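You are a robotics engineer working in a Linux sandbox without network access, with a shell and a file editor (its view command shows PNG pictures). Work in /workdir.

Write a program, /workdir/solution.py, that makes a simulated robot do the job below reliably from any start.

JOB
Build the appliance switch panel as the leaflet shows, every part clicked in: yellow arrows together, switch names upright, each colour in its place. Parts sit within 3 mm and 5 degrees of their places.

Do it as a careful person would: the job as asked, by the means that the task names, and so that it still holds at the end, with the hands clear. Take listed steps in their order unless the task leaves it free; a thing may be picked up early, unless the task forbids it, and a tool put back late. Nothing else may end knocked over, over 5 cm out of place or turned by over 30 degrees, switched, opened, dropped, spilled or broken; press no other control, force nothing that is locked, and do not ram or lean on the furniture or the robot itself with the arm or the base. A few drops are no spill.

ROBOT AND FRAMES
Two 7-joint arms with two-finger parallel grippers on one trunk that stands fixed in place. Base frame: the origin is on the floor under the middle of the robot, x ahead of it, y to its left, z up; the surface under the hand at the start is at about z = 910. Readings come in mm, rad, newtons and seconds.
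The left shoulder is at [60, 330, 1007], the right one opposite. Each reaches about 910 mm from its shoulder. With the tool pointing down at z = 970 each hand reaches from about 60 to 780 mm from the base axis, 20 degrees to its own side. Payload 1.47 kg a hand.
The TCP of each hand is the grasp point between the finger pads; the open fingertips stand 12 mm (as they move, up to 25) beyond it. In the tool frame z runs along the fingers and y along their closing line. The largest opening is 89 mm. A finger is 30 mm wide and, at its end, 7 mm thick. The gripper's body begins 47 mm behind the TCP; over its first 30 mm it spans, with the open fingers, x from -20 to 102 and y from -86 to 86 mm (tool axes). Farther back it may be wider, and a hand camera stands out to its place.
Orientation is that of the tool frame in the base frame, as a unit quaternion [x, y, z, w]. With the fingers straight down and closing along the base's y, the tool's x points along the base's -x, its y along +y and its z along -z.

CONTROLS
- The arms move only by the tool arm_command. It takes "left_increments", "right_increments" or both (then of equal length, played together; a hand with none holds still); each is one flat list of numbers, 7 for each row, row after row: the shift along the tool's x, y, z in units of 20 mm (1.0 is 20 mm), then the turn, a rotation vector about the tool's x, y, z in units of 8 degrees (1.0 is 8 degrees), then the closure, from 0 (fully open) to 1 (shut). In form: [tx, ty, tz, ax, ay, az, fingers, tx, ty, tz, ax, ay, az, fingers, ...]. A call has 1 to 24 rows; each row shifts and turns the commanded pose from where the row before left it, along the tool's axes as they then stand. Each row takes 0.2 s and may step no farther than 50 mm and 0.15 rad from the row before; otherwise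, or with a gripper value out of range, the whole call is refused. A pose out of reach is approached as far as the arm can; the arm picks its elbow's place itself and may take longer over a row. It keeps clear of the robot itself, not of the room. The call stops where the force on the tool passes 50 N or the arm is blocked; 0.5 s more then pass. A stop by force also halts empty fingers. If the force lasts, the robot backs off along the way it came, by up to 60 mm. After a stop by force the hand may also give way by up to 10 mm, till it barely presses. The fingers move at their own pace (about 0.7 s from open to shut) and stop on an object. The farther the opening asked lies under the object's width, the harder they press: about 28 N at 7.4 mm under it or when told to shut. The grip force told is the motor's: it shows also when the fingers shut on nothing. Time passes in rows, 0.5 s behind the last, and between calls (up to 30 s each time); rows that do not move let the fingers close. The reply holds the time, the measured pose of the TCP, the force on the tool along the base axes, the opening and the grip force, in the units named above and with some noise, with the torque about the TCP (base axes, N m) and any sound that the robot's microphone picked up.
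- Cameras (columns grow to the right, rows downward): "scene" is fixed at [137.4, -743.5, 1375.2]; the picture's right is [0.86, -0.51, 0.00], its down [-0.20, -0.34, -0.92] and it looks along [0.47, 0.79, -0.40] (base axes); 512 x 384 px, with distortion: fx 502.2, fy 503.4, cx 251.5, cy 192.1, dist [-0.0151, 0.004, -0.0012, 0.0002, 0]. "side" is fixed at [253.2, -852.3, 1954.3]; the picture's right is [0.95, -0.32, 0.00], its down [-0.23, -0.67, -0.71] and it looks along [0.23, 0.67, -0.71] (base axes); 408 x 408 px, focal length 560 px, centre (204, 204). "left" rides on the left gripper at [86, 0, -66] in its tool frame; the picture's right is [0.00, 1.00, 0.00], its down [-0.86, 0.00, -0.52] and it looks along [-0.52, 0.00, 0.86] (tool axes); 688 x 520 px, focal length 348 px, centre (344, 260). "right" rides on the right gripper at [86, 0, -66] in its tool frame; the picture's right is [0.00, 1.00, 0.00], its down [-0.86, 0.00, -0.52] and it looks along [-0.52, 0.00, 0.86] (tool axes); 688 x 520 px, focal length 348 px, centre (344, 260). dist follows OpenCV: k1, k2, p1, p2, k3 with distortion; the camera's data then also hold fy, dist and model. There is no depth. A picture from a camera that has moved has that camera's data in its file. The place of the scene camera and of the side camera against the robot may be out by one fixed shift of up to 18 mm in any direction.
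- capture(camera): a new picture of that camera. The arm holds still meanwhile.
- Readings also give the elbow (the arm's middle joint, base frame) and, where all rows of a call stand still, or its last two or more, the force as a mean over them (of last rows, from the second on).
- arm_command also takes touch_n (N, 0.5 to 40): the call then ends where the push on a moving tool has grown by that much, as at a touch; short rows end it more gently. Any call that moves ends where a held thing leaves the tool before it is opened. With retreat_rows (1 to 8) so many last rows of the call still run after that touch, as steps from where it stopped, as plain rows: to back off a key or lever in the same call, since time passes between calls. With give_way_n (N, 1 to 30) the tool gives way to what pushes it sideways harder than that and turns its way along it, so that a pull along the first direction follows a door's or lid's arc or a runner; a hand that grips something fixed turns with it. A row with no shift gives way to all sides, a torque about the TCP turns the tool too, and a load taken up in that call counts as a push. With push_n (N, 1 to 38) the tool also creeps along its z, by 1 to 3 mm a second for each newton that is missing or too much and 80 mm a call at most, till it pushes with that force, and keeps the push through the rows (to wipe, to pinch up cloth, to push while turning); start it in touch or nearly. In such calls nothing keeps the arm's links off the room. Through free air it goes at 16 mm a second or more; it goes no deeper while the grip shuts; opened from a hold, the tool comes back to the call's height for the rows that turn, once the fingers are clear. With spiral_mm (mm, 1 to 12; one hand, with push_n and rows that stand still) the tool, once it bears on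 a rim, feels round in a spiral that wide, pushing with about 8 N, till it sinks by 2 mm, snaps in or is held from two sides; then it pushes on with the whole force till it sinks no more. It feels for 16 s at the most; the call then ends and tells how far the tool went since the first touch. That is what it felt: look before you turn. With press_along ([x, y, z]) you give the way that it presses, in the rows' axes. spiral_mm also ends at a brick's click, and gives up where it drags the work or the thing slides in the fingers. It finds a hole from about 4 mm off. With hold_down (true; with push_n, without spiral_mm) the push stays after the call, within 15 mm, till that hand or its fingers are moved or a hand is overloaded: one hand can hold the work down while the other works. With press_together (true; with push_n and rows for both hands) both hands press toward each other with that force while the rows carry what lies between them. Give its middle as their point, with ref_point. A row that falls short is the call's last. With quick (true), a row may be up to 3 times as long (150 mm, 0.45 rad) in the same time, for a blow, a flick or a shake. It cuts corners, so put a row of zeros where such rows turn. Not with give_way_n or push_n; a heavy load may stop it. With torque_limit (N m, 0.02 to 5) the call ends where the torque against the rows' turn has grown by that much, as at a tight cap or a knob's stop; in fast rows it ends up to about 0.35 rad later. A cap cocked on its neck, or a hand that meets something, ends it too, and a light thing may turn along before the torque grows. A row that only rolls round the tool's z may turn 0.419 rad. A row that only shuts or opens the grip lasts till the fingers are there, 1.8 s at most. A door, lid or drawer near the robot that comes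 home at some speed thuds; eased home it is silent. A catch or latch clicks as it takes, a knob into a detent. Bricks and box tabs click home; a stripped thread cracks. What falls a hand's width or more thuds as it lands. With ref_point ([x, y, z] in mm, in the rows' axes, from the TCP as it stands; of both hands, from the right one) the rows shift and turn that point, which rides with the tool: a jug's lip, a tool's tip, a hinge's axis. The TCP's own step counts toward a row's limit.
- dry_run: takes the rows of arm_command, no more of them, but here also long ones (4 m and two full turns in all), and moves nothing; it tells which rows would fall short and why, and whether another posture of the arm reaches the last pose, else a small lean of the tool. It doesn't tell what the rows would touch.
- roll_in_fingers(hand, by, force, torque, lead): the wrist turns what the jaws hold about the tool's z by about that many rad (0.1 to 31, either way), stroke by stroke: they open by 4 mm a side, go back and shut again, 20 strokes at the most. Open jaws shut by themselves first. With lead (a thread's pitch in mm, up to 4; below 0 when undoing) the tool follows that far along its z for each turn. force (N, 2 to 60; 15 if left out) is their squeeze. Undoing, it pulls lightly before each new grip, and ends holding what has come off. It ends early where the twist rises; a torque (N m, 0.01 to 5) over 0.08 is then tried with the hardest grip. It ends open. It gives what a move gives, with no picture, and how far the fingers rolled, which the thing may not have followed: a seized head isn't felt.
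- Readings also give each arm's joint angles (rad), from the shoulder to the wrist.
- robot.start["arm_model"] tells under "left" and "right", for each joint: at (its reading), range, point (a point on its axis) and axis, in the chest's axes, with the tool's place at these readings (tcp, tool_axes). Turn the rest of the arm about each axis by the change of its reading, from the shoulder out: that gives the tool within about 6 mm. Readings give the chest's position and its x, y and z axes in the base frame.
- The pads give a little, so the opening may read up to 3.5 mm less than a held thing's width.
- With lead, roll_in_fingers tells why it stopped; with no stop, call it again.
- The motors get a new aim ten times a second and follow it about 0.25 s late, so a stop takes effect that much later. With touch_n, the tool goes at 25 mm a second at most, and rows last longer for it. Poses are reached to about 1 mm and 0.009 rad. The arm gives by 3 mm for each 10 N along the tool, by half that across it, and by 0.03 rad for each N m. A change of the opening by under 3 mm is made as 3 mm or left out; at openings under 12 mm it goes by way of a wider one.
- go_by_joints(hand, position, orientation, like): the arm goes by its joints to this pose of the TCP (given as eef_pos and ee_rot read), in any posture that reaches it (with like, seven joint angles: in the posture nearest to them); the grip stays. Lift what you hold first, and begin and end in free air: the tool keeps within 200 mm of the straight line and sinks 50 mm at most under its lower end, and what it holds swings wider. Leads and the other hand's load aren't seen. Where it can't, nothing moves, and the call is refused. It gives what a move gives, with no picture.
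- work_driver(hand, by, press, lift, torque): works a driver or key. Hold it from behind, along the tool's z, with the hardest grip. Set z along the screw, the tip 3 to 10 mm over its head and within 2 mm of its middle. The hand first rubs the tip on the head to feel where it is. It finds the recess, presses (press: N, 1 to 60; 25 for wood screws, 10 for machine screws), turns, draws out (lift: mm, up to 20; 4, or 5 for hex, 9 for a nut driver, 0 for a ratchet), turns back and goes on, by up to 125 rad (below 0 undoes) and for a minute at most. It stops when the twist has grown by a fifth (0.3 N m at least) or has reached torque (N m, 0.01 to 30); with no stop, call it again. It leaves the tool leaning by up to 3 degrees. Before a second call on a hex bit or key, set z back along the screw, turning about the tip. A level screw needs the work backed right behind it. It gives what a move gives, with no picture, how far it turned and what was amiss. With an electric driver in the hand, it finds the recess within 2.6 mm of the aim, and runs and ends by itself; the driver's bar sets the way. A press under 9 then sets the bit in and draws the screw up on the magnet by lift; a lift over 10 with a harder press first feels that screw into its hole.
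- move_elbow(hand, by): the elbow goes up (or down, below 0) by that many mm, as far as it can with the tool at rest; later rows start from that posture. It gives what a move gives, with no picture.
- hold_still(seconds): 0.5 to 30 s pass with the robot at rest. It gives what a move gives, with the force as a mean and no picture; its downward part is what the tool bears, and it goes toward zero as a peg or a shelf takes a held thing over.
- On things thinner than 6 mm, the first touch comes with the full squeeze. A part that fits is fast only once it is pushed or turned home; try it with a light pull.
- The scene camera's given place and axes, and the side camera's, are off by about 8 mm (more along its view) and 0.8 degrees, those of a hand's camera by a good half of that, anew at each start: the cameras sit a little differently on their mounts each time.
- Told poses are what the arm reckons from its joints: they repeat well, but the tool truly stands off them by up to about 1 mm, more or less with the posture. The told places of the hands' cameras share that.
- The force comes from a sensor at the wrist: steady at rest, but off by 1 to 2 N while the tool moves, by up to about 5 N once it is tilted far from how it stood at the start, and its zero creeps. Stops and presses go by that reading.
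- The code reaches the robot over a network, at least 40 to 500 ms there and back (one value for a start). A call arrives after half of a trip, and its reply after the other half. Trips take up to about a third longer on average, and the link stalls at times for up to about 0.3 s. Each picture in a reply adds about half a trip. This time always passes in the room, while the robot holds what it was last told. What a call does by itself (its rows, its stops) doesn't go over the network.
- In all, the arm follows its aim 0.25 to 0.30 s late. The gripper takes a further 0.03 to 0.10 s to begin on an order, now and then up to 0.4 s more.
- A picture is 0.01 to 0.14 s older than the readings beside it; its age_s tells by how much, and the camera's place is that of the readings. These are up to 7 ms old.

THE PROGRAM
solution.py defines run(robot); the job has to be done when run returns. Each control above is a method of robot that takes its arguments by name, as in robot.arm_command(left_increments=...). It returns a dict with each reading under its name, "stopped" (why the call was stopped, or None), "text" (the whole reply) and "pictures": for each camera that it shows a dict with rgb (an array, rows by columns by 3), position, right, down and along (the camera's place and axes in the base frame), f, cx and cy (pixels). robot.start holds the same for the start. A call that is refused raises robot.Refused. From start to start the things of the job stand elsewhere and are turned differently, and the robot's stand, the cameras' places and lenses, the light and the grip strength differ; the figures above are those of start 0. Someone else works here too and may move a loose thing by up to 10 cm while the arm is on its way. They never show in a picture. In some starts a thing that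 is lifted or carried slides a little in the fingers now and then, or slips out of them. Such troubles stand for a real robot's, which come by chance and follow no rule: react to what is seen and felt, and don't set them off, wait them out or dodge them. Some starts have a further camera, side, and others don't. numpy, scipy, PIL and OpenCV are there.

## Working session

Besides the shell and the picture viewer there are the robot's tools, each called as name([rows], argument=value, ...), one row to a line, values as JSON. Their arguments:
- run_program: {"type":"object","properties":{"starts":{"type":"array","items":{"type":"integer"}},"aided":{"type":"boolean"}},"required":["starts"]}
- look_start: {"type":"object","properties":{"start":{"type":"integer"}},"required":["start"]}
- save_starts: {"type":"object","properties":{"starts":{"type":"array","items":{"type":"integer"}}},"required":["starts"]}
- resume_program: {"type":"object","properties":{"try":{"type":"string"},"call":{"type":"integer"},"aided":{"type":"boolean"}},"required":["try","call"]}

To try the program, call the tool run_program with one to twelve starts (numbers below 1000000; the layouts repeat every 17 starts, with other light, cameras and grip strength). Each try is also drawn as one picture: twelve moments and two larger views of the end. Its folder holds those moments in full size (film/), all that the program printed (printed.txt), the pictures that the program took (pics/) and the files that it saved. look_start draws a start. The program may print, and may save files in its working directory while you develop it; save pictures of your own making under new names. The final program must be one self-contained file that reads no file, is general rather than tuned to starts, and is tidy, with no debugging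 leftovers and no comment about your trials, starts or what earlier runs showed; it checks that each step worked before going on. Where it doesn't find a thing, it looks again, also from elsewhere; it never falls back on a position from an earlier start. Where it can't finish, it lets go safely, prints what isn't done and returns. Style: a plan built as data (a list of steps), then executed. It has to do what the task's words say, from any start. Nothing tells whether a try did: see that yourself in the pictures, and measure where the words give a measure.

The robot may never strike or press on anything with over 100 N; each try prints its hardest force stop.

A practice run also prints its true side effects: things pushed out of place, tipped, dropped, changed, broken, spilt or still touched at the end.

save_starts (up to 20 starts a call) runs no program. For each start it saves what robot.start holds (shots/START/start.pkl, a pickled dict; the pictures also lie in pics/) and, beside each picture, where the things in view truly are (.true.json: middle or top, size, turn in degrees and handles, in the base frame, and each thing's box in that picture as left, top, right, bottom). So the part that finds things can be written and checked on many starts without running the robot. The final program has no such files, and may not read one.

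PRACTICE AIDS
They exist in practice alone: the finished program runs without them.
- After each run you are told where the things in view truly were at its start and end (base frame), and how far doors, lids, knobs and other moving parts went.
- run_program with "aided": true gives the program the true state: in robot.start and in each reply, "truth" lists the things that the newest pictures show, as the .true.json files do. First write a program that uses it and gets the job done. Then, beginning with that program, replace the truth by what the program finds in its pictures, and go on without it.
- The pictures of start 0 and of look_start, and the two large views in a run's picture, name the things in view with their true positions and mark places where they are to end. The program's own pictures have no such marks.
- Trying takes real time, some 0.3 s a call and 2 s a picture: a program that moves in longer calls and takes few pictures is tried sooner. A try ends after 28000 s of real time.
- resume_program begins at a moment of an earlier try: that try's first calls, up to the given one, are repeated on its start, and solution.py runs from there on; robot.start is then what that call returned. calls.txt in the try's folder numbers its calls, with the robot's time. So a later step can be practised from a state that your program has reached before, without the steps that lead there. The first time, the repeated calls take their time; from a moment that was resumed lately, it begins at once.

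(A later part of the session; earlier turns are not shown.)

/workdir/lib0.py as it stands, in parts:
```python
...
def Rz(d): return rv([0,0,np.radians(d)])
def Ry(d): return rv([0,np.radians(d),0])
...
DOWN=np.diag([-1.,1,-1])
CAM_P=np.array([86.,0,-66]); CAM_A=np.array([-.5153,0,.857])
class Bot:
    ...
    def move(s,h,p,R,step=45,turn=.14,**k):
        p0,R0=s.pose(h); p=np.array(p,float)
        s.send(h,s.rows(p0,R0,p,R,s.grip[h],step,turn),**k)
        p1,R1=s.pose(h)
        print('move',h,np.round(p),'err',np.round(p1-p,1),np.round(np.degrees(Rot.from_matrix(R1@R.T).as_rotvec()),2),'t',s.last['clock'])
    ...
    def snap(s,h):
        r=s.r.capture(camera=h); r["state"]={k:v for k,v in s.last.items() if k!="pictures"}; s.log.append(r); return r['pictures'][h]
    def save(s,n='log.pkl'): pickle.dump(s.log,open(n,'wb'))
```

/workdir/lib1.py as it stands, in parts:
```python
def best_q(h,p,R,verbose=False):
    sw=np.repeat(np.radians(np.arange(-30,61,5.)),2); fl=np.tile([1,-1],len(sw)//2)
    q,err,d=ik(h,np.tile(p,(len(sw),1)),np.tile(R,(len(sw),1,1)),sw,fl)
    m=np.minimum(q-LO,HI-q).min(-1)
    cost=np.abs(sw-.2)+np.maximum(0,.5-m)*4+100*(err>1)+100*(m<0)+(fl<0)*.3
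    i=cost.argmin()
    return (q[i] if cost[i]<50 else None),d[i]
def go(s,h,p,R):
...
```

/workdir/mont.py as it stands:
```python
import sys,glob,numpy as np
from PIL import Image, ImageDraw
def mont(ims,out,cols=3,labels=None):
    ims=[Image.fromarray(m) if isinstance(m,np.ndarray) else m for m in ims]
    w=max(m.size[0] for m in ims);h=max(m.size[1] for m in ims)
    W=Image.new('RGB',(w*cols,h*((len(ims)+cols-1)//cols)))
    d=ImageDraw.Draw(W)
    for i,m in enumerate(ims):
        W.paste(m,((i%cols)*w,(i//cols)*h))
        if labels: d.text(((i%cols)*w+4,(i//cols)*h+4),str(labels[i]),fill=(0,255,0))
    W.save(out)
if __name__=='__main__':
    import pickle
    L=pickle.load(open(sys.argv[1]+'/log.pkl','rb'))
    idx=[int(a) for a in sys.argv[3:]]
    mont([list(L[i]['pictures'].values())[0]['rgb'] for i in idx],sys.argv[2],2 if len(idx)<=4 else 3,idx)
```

View /workdir/v/a.png

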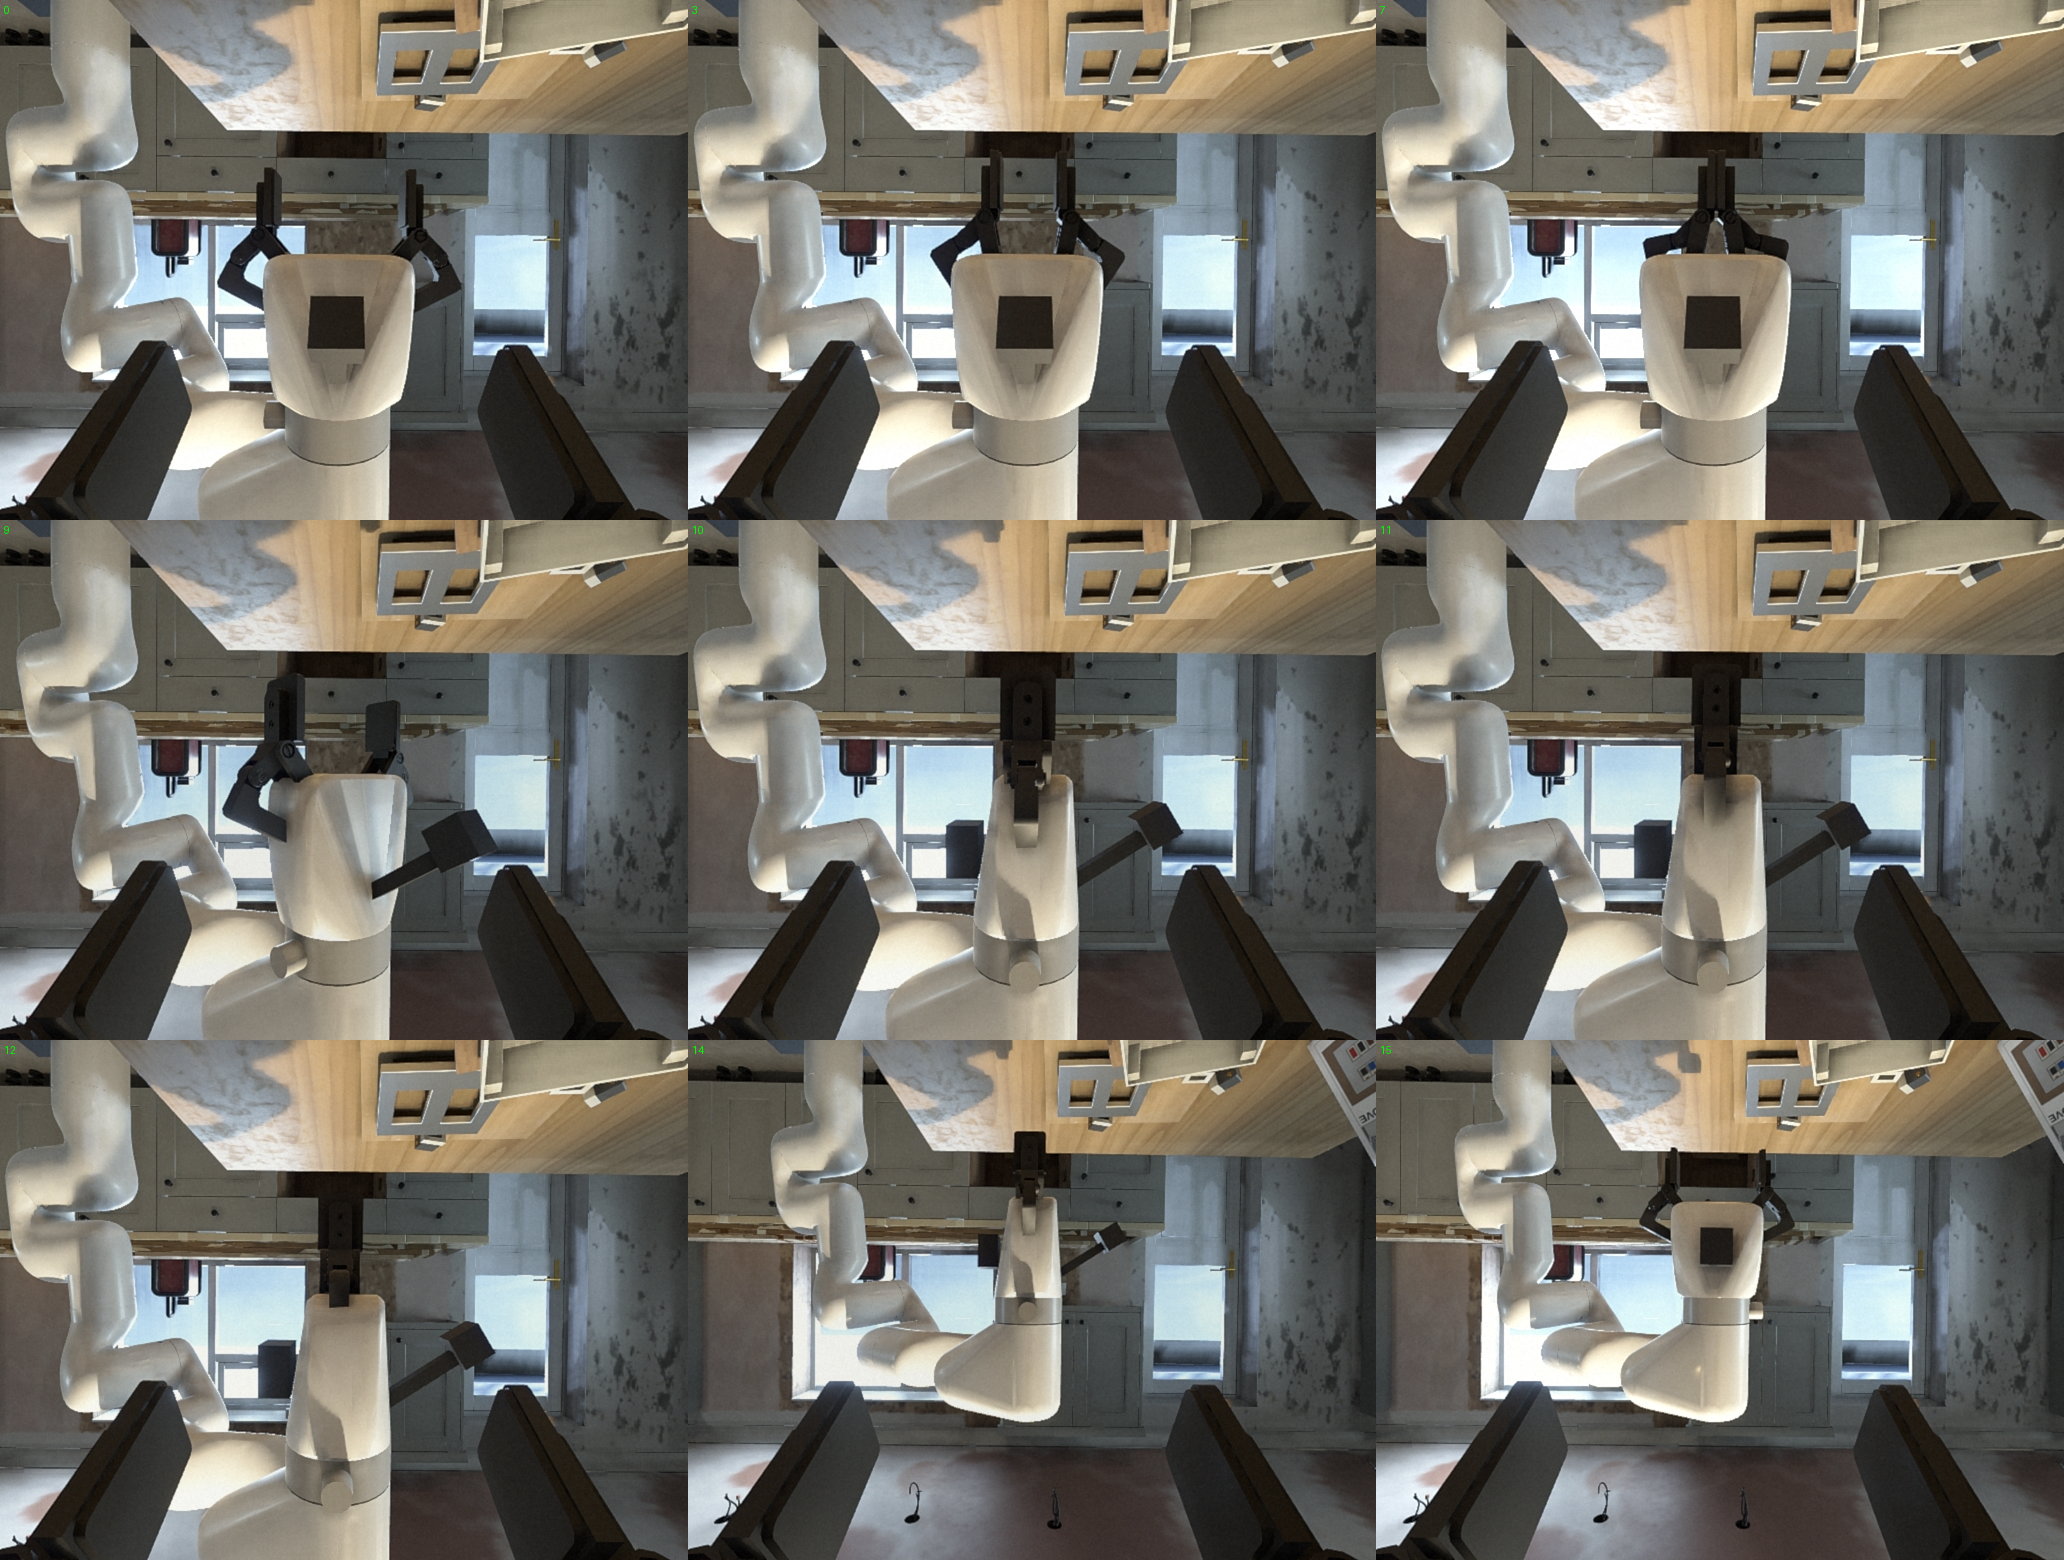

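View /workdir/v/b.png

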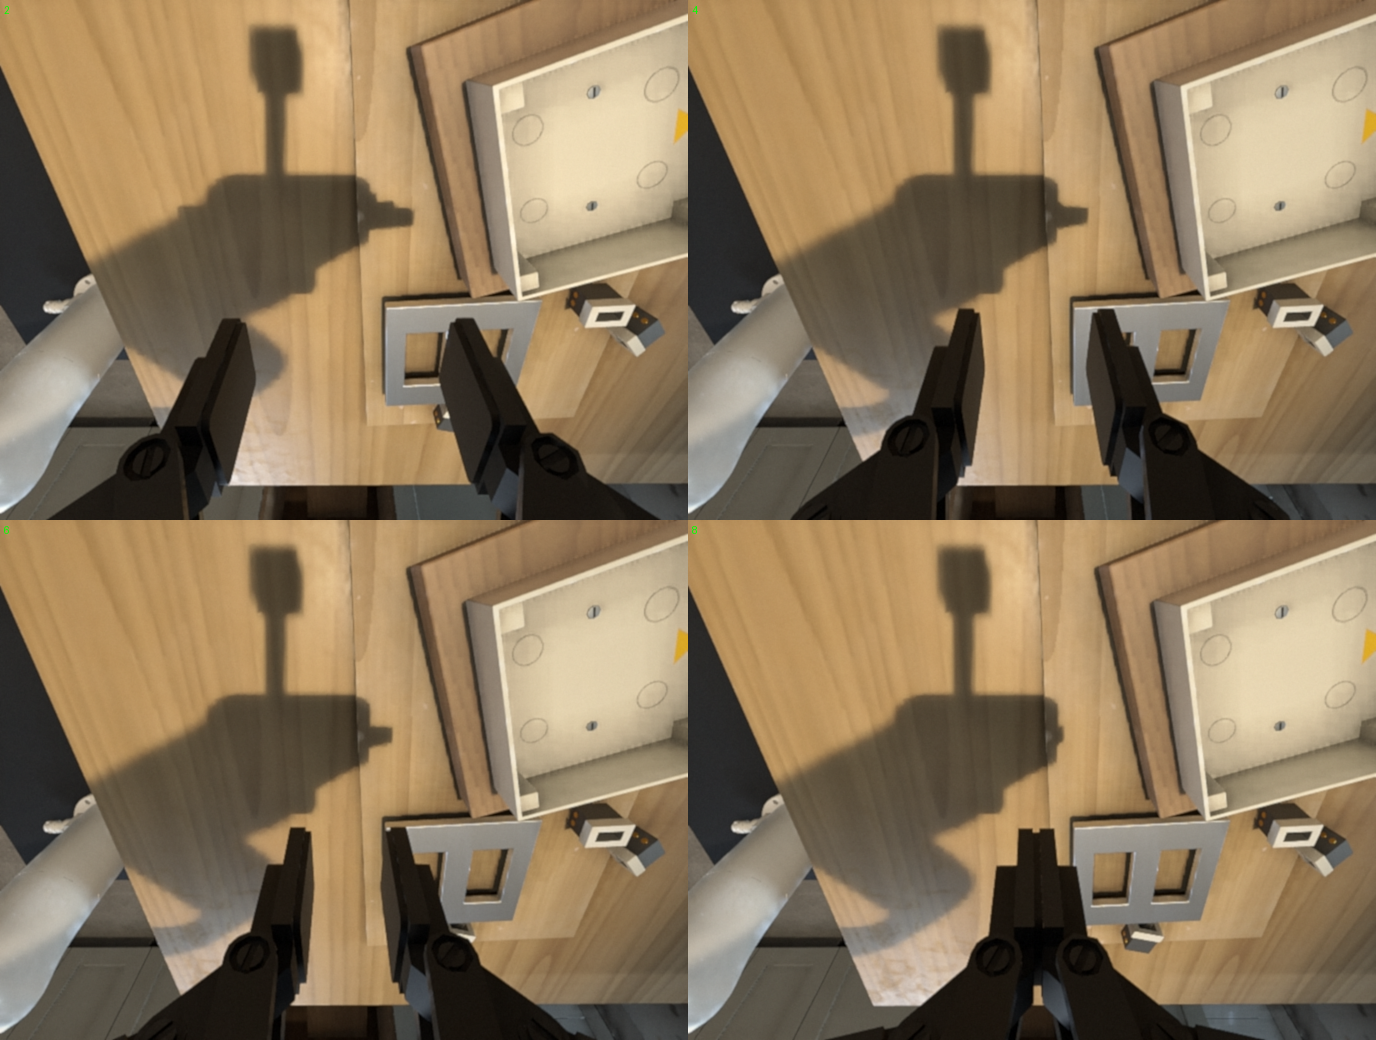

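```bash
cd /workdir; cat > u.py <<'E'
import pickle,numpy as np,cv2
from scipy.spatial.transform import Rotation as Rot
from mont import mont
np.set_printoptions(precision=2,suppress=True,linewidth=200)
def load(run): return pickle.load(open(f'runs/{run}/log.pkl','rb'))
def pic(l): return list(l['pictures'].values())[0]
def pose(s,h): return np.array(s[h+'_eef_pos']),Rot.from_quat(s[h+'_ee_rot']).as_matrix()
def proj(p,X):
    d=X-p['position']; z=d@p['along']
    return np.stack([p['cx']+p['f']*(d@p['right'])/z,p['cy']+p['f']*(d@p['down'])/z],-1)
def rect(p,o,u,v,ur,vr,s=4,grid=10,gamma=.6,proj=proj):
    a=np.arange(ur[0],ur[1],1/s);b=np.arange(vr[0],vr[1],1/s)
    X=o+a[None,:,None]*u+b[:,None,None]*v
    m=proj(p,X).astype('f4')-.5
    im=cv2.remap(p['rgb'],m[...,0],m[...,1],cv2.INTER_CUBIC)
    im=(255*(im/255)**gamma).astype('u1').copy()
    if grid:
        ov=im.copy()
        for x in range(int(np.ceil(ur[0]/grid))*grid,ur[1],grid):
            c=int((x-ur[0])*s);cv2.line(ov,(c,0),(c,9999),(0,255,0),1)
        for y in range(int(np.ceil(vr[0]/grid))*grid,vr[1],grid):
            c=int((y-vr[0])*s);cv2.line(ov,(0,c),(9999,c),(0,255,0),1)
        im=cv2.addWeighted(im,.75,ov,.25,0)
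        for x in range(int(np.ceil(ur[0]/grid))*grid,ur[1],grid): cv2.putText(im,str(x),(int((x-ur[0])*s)-8,10),0,.33,(255,255,0),1)
        for y in range(int(np.ceil(vr[0]/grid))*grid,vr[1],grid): cv2.putText(im,str(y),(0,int((y-vr[0])*s)+3),0,.33,(255,255,0),1)
    return im
E
python3 -c "
from u import *
L=load('006_start8')
ims=[]
for i in (0,3,7):
    p,R=pose(L[i]['state'],'right'); ims.append(rect(pic(L[i]),p,R[:,1],R[:,2],(-95,95),(-120,40),3.5))
for i in (10,12):
    p,R=pose(L[i]['state'],'right'); ims.append(rect(pic(L[i]),p,R[:,0],R[:,2],(-70,120),(-120,40),3.5))
p,R=pose(L[14]['state'],'right'); ims.append(rect(pic(L[14]),p,R[:,0],R[:,2],(-240,140),(-300,20),1.75,20))
mont(ims,'v/a.png',3)"
```

```text
(no output)
```

View /workdir/v/a.png

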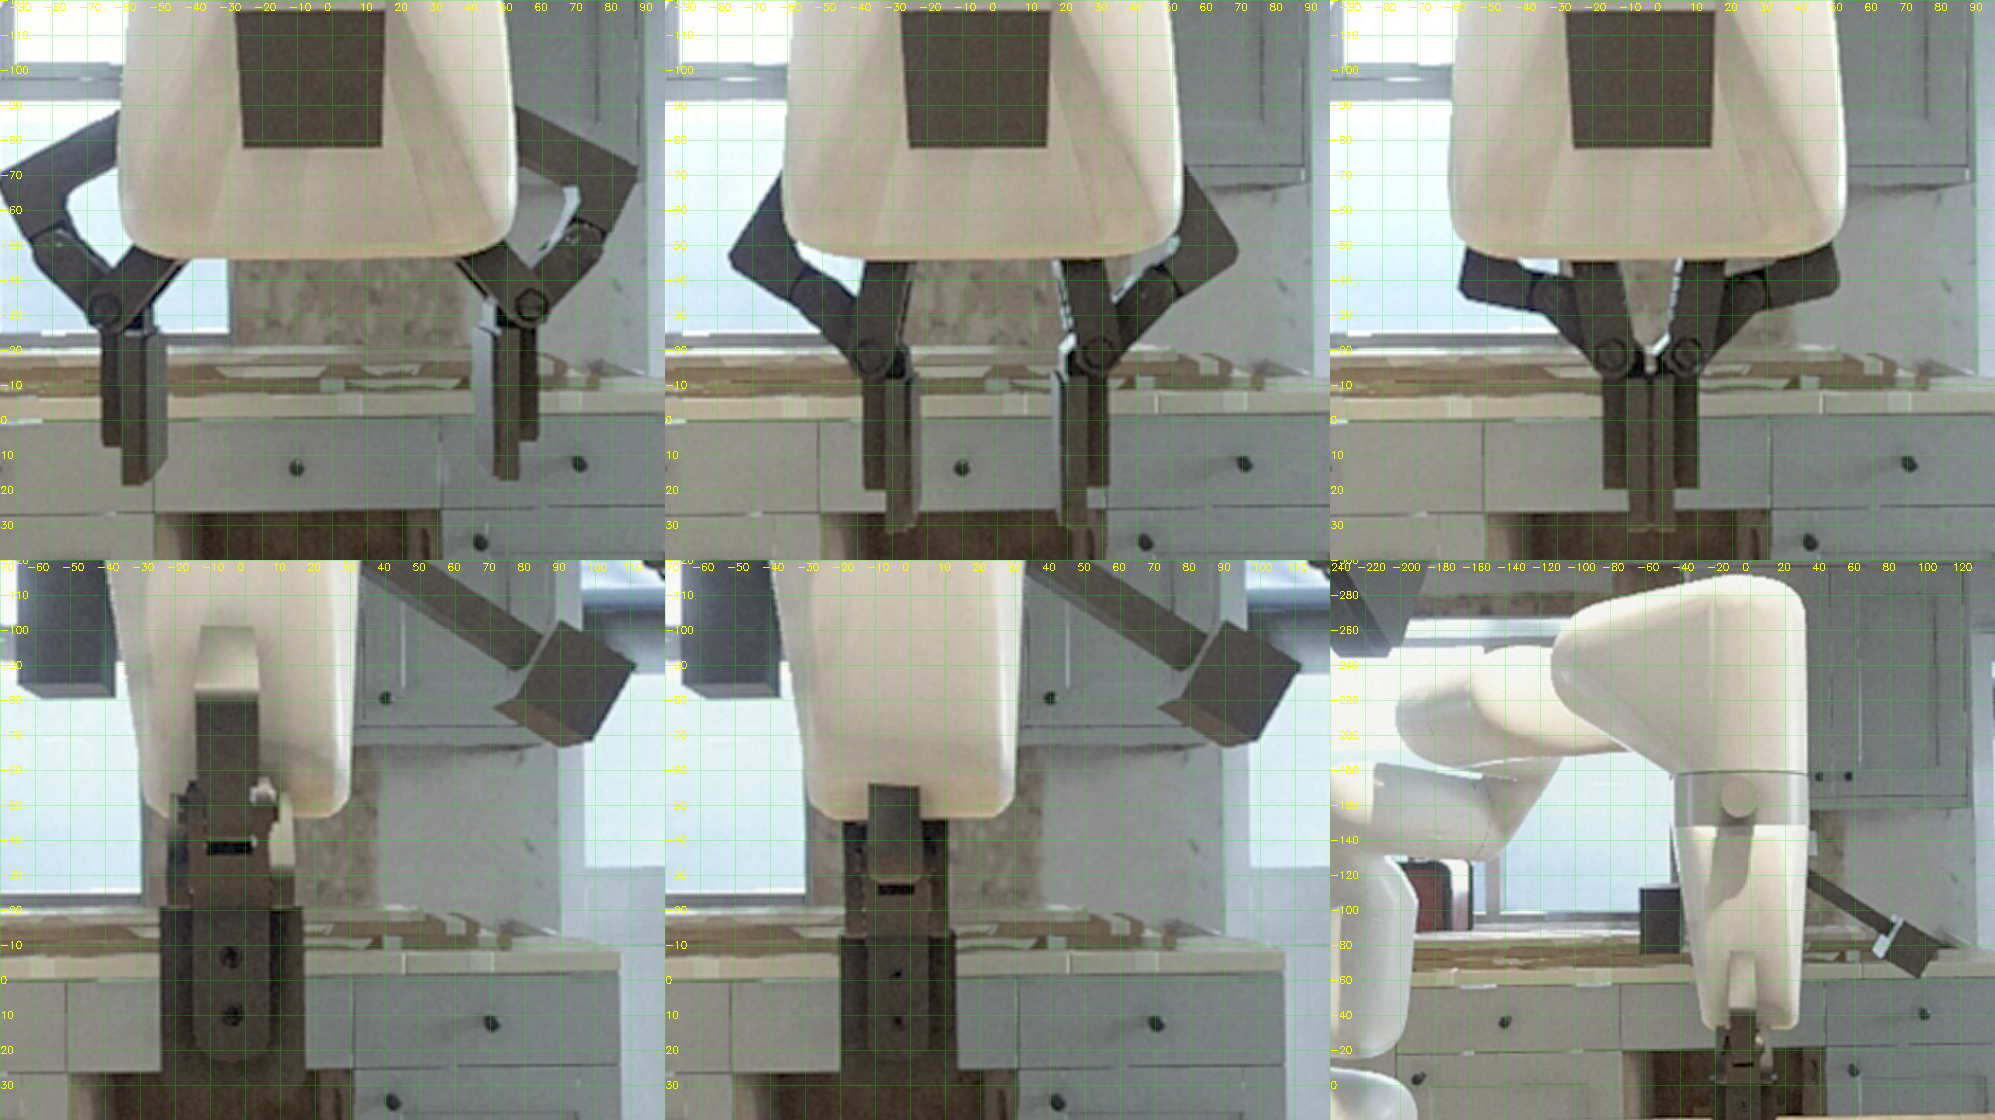

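```bash
cd /workdir; cat >> lib1.py <<'E'
def view(b,h,t,yaw,tilt,d,safe=1090):
    R=Rz(yaw)@Ry(tilt)@DOWN
    p=np.array(t,float)-R@(CAM_P+CAM_A*d)
    if best_q(h,p,R)[0] is None: print('no view',t,yaw,tilt); return
    p0,R0=b.pose(h)
    if p0[2]<safe-40: b.move(h,[p0[0],p0[1],safe-40],R0)
    if not b.go(h,[p[0],p[1],max(p[2],safe-40)],R): return
    if p[2]<safe-40: b.move(h,p,R)
    print('  PIC',len(b.log),h,t,yaw,tilt,d,b.last[h+'_joint angles'])
    b.snap(h)
Bot.view=view
E
cat lib0.py kin_.py lib1.py > solution.py; cat >> solution.py <<'E'
def run(robot):
    b=Bot(robot)
    T=robot.start['truth']
    def get(n,i=0): return [t for t in T if t['name']==n][i]
    b.go('right',[300,-400,1200],Rz(-180)@DOWN)
    g=get('grid frame')['centre']; x=get('back box block')['centre']
    L='left'
    for yaw,tilt in ((180,31),(180,0),(90,0),(270,10),(0,-25)): b.view(L,g,yaw,tilt,215)
    c=get('blue switch module')['centre']; c2=get('black switch module')['centre']; m=(np.array(c)+c2)/2+[0,0,20]
    for yaw,tilt in ((180,31),(270,-10),(20,-25)): b.view(L,m,yaw,tilt,160)
    c=get('red switch module')['centre']
    for yaw,tilt in ((180,31),(150,0),(60,-10),(240,-10),(330,-20)): b.view(L,c,yaw,tilt,150)
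    c=get('black fuse carrier')['centre']
    for yaw,tilt in ((180,31),(190,-10),(100,-10),(280,-10),(10,-20)): b.view(L,np.array(c)+[0,10,0],yaw,tilt,140)
    c=get('brown fuse carrier')['centre']
    for yaw,tilt in ((180,31),(180,-10),(90,-10),(270,-10),(10,-20)): b.view(L,c,yaw,tilt,140)
    b.move('left',b.pose(L)[0]+[0,0,100],b.pose(L)[1])
    b.go('left',[400,400,1200],Rz(180)@DOWN)
    L='right'
    for yaw,tilt in ((180,31),(180,10),(90,0),(270,0),(0,-25)): b.view(L,[x[0],x[1],1000],yaw,tilt,190,1120)
    g=get('face plate')['centre']
    for yaw,tilt in ((180,31),(180,0),(90,0),(0,-25)): b.view(L,g,yaw,tilt,210)
    c=get('fuse module',0)['centre']; 
    for yaw,tilt in ((180,31),(90,0),(0,-25)): b.view(L,np.array(c)+[20,-20,20],yaw,tilt,160)
    c=get('fuse module',2)['centre']; 
    for yaw,tilt in ((180,31),(170,-10),(80,-10),(260,-10),(-10,-20)): b.view(L,c,yaw,tilt,150)
    b.save()
E
```

```text
(no output)
```

run_program(starts=[8], aided=true)

```text
start 8: the program ran to its end; ended at 232 s after 137 calls; force stops 0; side effects: none; picture: runs/007_start8/film.png
truly, at the start (base frame, mm): back box block middle [598.0, -30.0, 961.0], turned -70.0 degrees; grid frame middle [520.0, 178.0, 935.0], turned -86.0 degrees; red switch module middle [688.0, 391.0, 922.0], turned -120.0 degrees; blue switch module middle [654.0, 126.0, 939.0], turned -86.0 degrees; black switch module middle [650.0, 186.0, 939.0], turned -86.0 degrees; fuse module middle [674.0, -178.0, 937.0], turned -86.0 degrees; fuse module middle [737.0, -220.0, 928.0], turned 4.0 degrees; fuse module middle [565.0, -355.0, 931.0], turned -106.0 degrees; face plate middle [548.0, -246.0, 938.0], turned -86.0 degrees; brown fuse carrier middle [590.0,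 391.0, 917.0], turned 179.0 degrees; black fuse carrier middle [517.0, 397.0, 917.0], turned 100.0 degrees; red fuse carrier middle [520.0, 428.0, 917.0], turned -134.0 degrees; switch parts board middle [574.0, -29.0, 921.0], turned -86.0 degrees
truly, at the end (base frame, mm): back box block middle [598.0, -30.0, 961.0], turned -70.0 degrees; grid frame middle [520.0, 178.0, 935.0], turned -86.0 degrees; red switch module middle [755.0, 350.0, 922.0], turned -121.0 degrees; blue switch module middle [654.0, 126.0, 939.0], turned -86.0 degrees; black switch module middle [650.0, 186.0, 939.0], turned -86.0 degrees; fuse module middle [674.0, -178.0, 937.0], turned -86.0 degrees; fuse module middle [737.0, -220.0, 928.0], turned 4.0 degrees; fuse module middle [565.0, -355.0, 931.0], turned -106.0 degrees; face plate middle [548.0, -246.0, 938.0], turned -86.0 degrees; brown fuse carrier middle [590.0, 391.0, 917.0], turned 179.0 degrees; black fuse carrier middle [517.0, 397.0, 917.0], turned 100.0 degrees; red fuse carrier middle [520.0, 428.0, 917.0], turned -134.0 degrees; switch parts board middle [574.0, -29.0, 921.0], turned -86.0 degrees
 -1.2] [-0.05 -0.18  0.22] dq [ 0.   -0.01 -0.01  0.01  0.01 -0.01 -0.01] q [-0.72  0.34  1.11  1.72 -0.57  0.9  -2.56] dt 5.8 None
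move right [ 667. -198. 1023.] err [ 0.8 -0.3  1.2] [ 0.05  0.29 -0.22] t 203.4
  PIC 33 right [ 694. -198.  957.] 0 -25 160 [-0.695, 0.363, 1.073, 1.763, -0.595, 0.846, -2.534]
move right [ 668. -198. 1050.] err [-0.2 -0.5  0.2] [0. 0. 0.] t 204.6
go right [ 525. -355. 1050.] d 350 err [ 0.1 -0.3  0.1] [ 0.14  0.04 -0.08] dq [-0.01  0.    0.01 -0.    0.01 -0.   -0.01] q [ 0.29 -0.44 -0.33  2.41 -0.2   0.61  0.09] dt 4.0 None
move right [ 525. -355.  980.] err [-0.4 -0.1  0.7] [0.11 0.04 0.03] t 209.7
  PIC 34 right [565.0, -355.0, 931.0] 180 31 150 [0.274, -0.347, -0.346, 2.553, -0.194, 0.38, 0.077]
move right [ 525. -355. 1050.] err [ 0.   0.6 -0.7] [0.   0.11 0.  ] t 211.2
go right [ 567. -355. 1050.] d 562 err [ 0.1 -0.2  0.6] [0.07 0.01 0.21] dq [ 0.03 -0.   -0.03 -0.    0.01  0.   -0.01] q [-0.5   0.29  0.54  1.45 -0.11  1.61  0.21] dt 2.0 None
move right [ 567. -355.  994.] err [-0.3  0.2 -0.1] [0.06 0.02 0.09] t 214.4
  PIC 35 right [565.0, -355.0, 931.0] 170 -10 150 [-0.473, 0.286, 0.485, 1.609, -0.101, 1.45, 0.199]
move right [ 567. -355. 1050.] err [ 0.3  0.  -0.6] [-0.04  0.   -0.45] t 215.8
go right [ 565. -357. 1050.] d 513 err [ 0.2 -0.1  0.6] [ 0.03  0.14 -0.01] dq [ 0.08 -0.01 -0.09 -0.01  0.02  0.01 -0.02] q [-1.17  0.16  1.12  1.73  0.03  1.32  1.68] dt 2.6 None
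move right [ 565. -357.  994.] err [-0.1  0.3 -0.8] [-0.05  0.21  0.25] t 219.6
  PIC 36 right [565.0, -355.0, 931.0] 80 -10 150 [-1.068, 0.171, 1.004, 1.861, 0.033, 1.175, 1.658]
move right [ 564. -357. 1050.] err [-0.3  0.2  0.7] [-0.11 -0.38 -0.2 ] t 221.0
go right [ 565. -353. 1050.] d 526 err [0.5 0.2 0.6] [ 0.16  0.15 -0.2 ] dq [-0.    0.01  0.01 -0.01 -0.01  0.01  0.01] q [-0.8   0.18  0.92  1.66 -0.32  1.43 -1.23] dt 4.2 None
move right [ 565. -353.  994.] err [-0.1 -0.3 -0.8] [-0.35 -0.09  0.24] t 226.3
  PIC 37 right [565.0, -355.0, 931.0] 260 -10 150 [-0.799, 0.201, 0.906, 1.803, -0.347, 1.278, -1.189]
move right [ 565. -353. 1050.] err [-0.5 -0.2  0.2] [ 0.07 -0.09  0.01] t 227.8
go right [ 552. -353. 1050.] d 428 err [ 0.4  0.3 -0.1] [-0.01 -0.11  0.1 ] dq [-0.02  0.02  0.01  0.    0.02 -0.01 -0.02] q [ 1.21 -0.48 -1.05  2.11 -0.63  1.02 -2.56] dt 3.1 None
move right [ 552. -353.  993.] err [-0.3 -0.2 -0.1] [-0.08  0.12 -0.04] t 232.0
  PIC 38 right [565.0, -355.0, 931.0] -10 -20 150 [1.197, -0.415, -1.122, 2.232, -0.625, 0.834, -2.553]
```

```bash
cd /workdir; grep -E "PIC|no view|REFUS|STOP|NO IK" runs/007_start8/printed.txt | cut -c1-70; python3 -c "
from u import *
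L=load('007_start8')
def crop(i,c=(344,260),r=110,s=3,g=.7):
    im=pic(L[i])['rgb'][c[1]-r:c[1]+r,c[0]-r:c[0]+r]
    im=(255*(im/255)**g).astype('u1')
    return cv2.resize(im,None,fx=s,fy=s,interpolation=cv2.INTER_CUBIC)
idx=[5,6,7,8,9,10,34,35,36,37,38,31]
mont([crop(i,r=110,s=2.2) for i in idx],'v/a.png',4,idx)
idx=list(range(12,22))
mont([crop(i,r=90,s=2.6) for i in idx],'v/b.png',4,idx)
"
```

```text
  PIC 0 left [520.0, 178.0, 935.0] 180 31 215 [0.684, -0.466, -0.232, 
  PIC 1 left [520.0, 178.0, 935.0] 180 0 215 [-0.564, 0.161, 0.946, 1.
  PIC 2 left [520.0, 178.0, 935.0] 90 0 215 [-0.836, 0.138, 1.279, 1.7
  PIC 3 left [520.0, 178.0, 935.0] 270 10 215 [-0.597, 0.131, 1.056, 1
  PIC 4 left [520.0, 178.0, 935.0] 0 -25 215 [0.721, -0.513, -0.237, 2
  PIC 5 left [652. 156. 959.] 180 31 160 [-1.058, 0.138, 1.442, 2.058,
  PIC 6 left [652. 156. 959.] 270 -10 160 [-0.005, 0.483, 0.304, 1.251
  PIC 7 left [652. 156. 959.] 20 -25 160 [-0.318, 0.227, 0.796, 1.778,
  PIC 8 left [688.0, 391.0, 922.0] 180 31 150 [-1.227, 0.246, 1.14, 2.
  PIC 9 left [688.0, 391.0, 922.0] 150 0 150 [-0.288, 0.557, 0.269, 1.
  PIC 10 left [688.0, 391.0, 922.0] 60 -10 150 [-0.278, 0.487, 0.316, 
NO IK left [ 689.14  392.98 1050.  ] 652.613222147027
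  PIC 11 left [688.0, 391.0, 922.0] 330 -20 150 [-0.586, 0.332, 0.471,
  PIC 12 left [517. 407. 917.] 180 31 140 [0.049, -0.456, -0.272, 2.71
  PIC 13 left [517. 407. 917.] 190 -10 140 [-1.11, 0.185, 1.012, 1.873
  PIC 14 left [517. 407. 917.] 100 -10 140 [1.129, -0.037, -1.215, 2.0
  PIC 15 left [517. 407. 917.] 280 -10 140 [0.956, -0.038, -1.182, 2.0
  PIC 16 left [517. 407. 917.] 10 -20 140 [1.096, -0.667, -1.122, 2.35
  PIC 17 left [590.0, 391.0, 917.0] 180 31 140 [0.368, -0.211, -0.513,
  PIC 18 left [590.0, 391.0, 917.0] 180 -10 140 [-0.443, 0.37, 0.412, 
  PIC 19 left [590.0, 391.0, 917.0] 90 -10 140 [-0.642, 0.246, 0.658, 
  PIC 20 left [590.0, 391.0, 917.0] 270 -10 140 [-0.693, 0.267, 0.585,
  PIC 21 left [590.0, 391.0, 917.0] 10 -20 140 [1.508, -0.565, -1.445,
  PIC 22 right [598.0, -30.0, 1000] 180 31 190 [-0.745, 0.164, 1.475, 
  PIC 23 right [598.0, -30.0, 1000] 180 10 190 [0.276, 0.387, 0.377, 1
  PIC 24 right [598.0, -30.0, 1000] 90 0 190 [0.377, 0.585, 0.222, 0.8
  PIC 25 right [598.0, -30.0, 1000] 270 0 190 [0.401, 0.693, 0.295, 0.
  PIC 26 right [598.0, -30.0, 1000] 0 -25 190 [-0.599, 0.138, 1.314, 1
  PIC 27 right [548.0, -246.0, 938.0] 180 31 210 [0.522, -0.459, -0.27
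  PIC 28 right [548.0, -246.0, 938.0] 180 0 210 [-0.586, 0.183, 0.831,
  PIC 29 right [548.0, -246.0, 938.0] 90 0 210 [-1.052, 0.117, 1.244, 
  PIC 30 right [548.0, -246.0, 938.0] 0 -25 210 [0.803, -0.541, -0.494
  PIC 31 right [ 694. -198.  957.] 180 31 160 [-0.703, 0.195, 0.998, 1
  PIC 32 right [ 694. -198.  957.] 90 0 160 [0.087, 0.714, 0.251, 0.86
  PIC 33 right [ 694. -198.  957.] 0 -25 160 [-0.695, 0.363, 1.073, 1.
  PIC 34 right [565.0, -355.0, 931.0] 180 31 150 [0.274, -0.347, -0.34
  PIC 35 right [565.0, -355.0, 931.0] 170 -10 150 [-0.473, 0.286, 0.48
  PIC 36 right [565.0, -355.0, 931.0] 80 -10 150 [-1.068, 0.171, 1.004
  PIC 37 right [565.0, -355.0, 931.0] 260 -10 150 [-0.799, 0.201, 0.90
  PIC 38 right [565.0, -355.0, 931.0] -10 -20 150 [1.197, -0.415, -1.1
```

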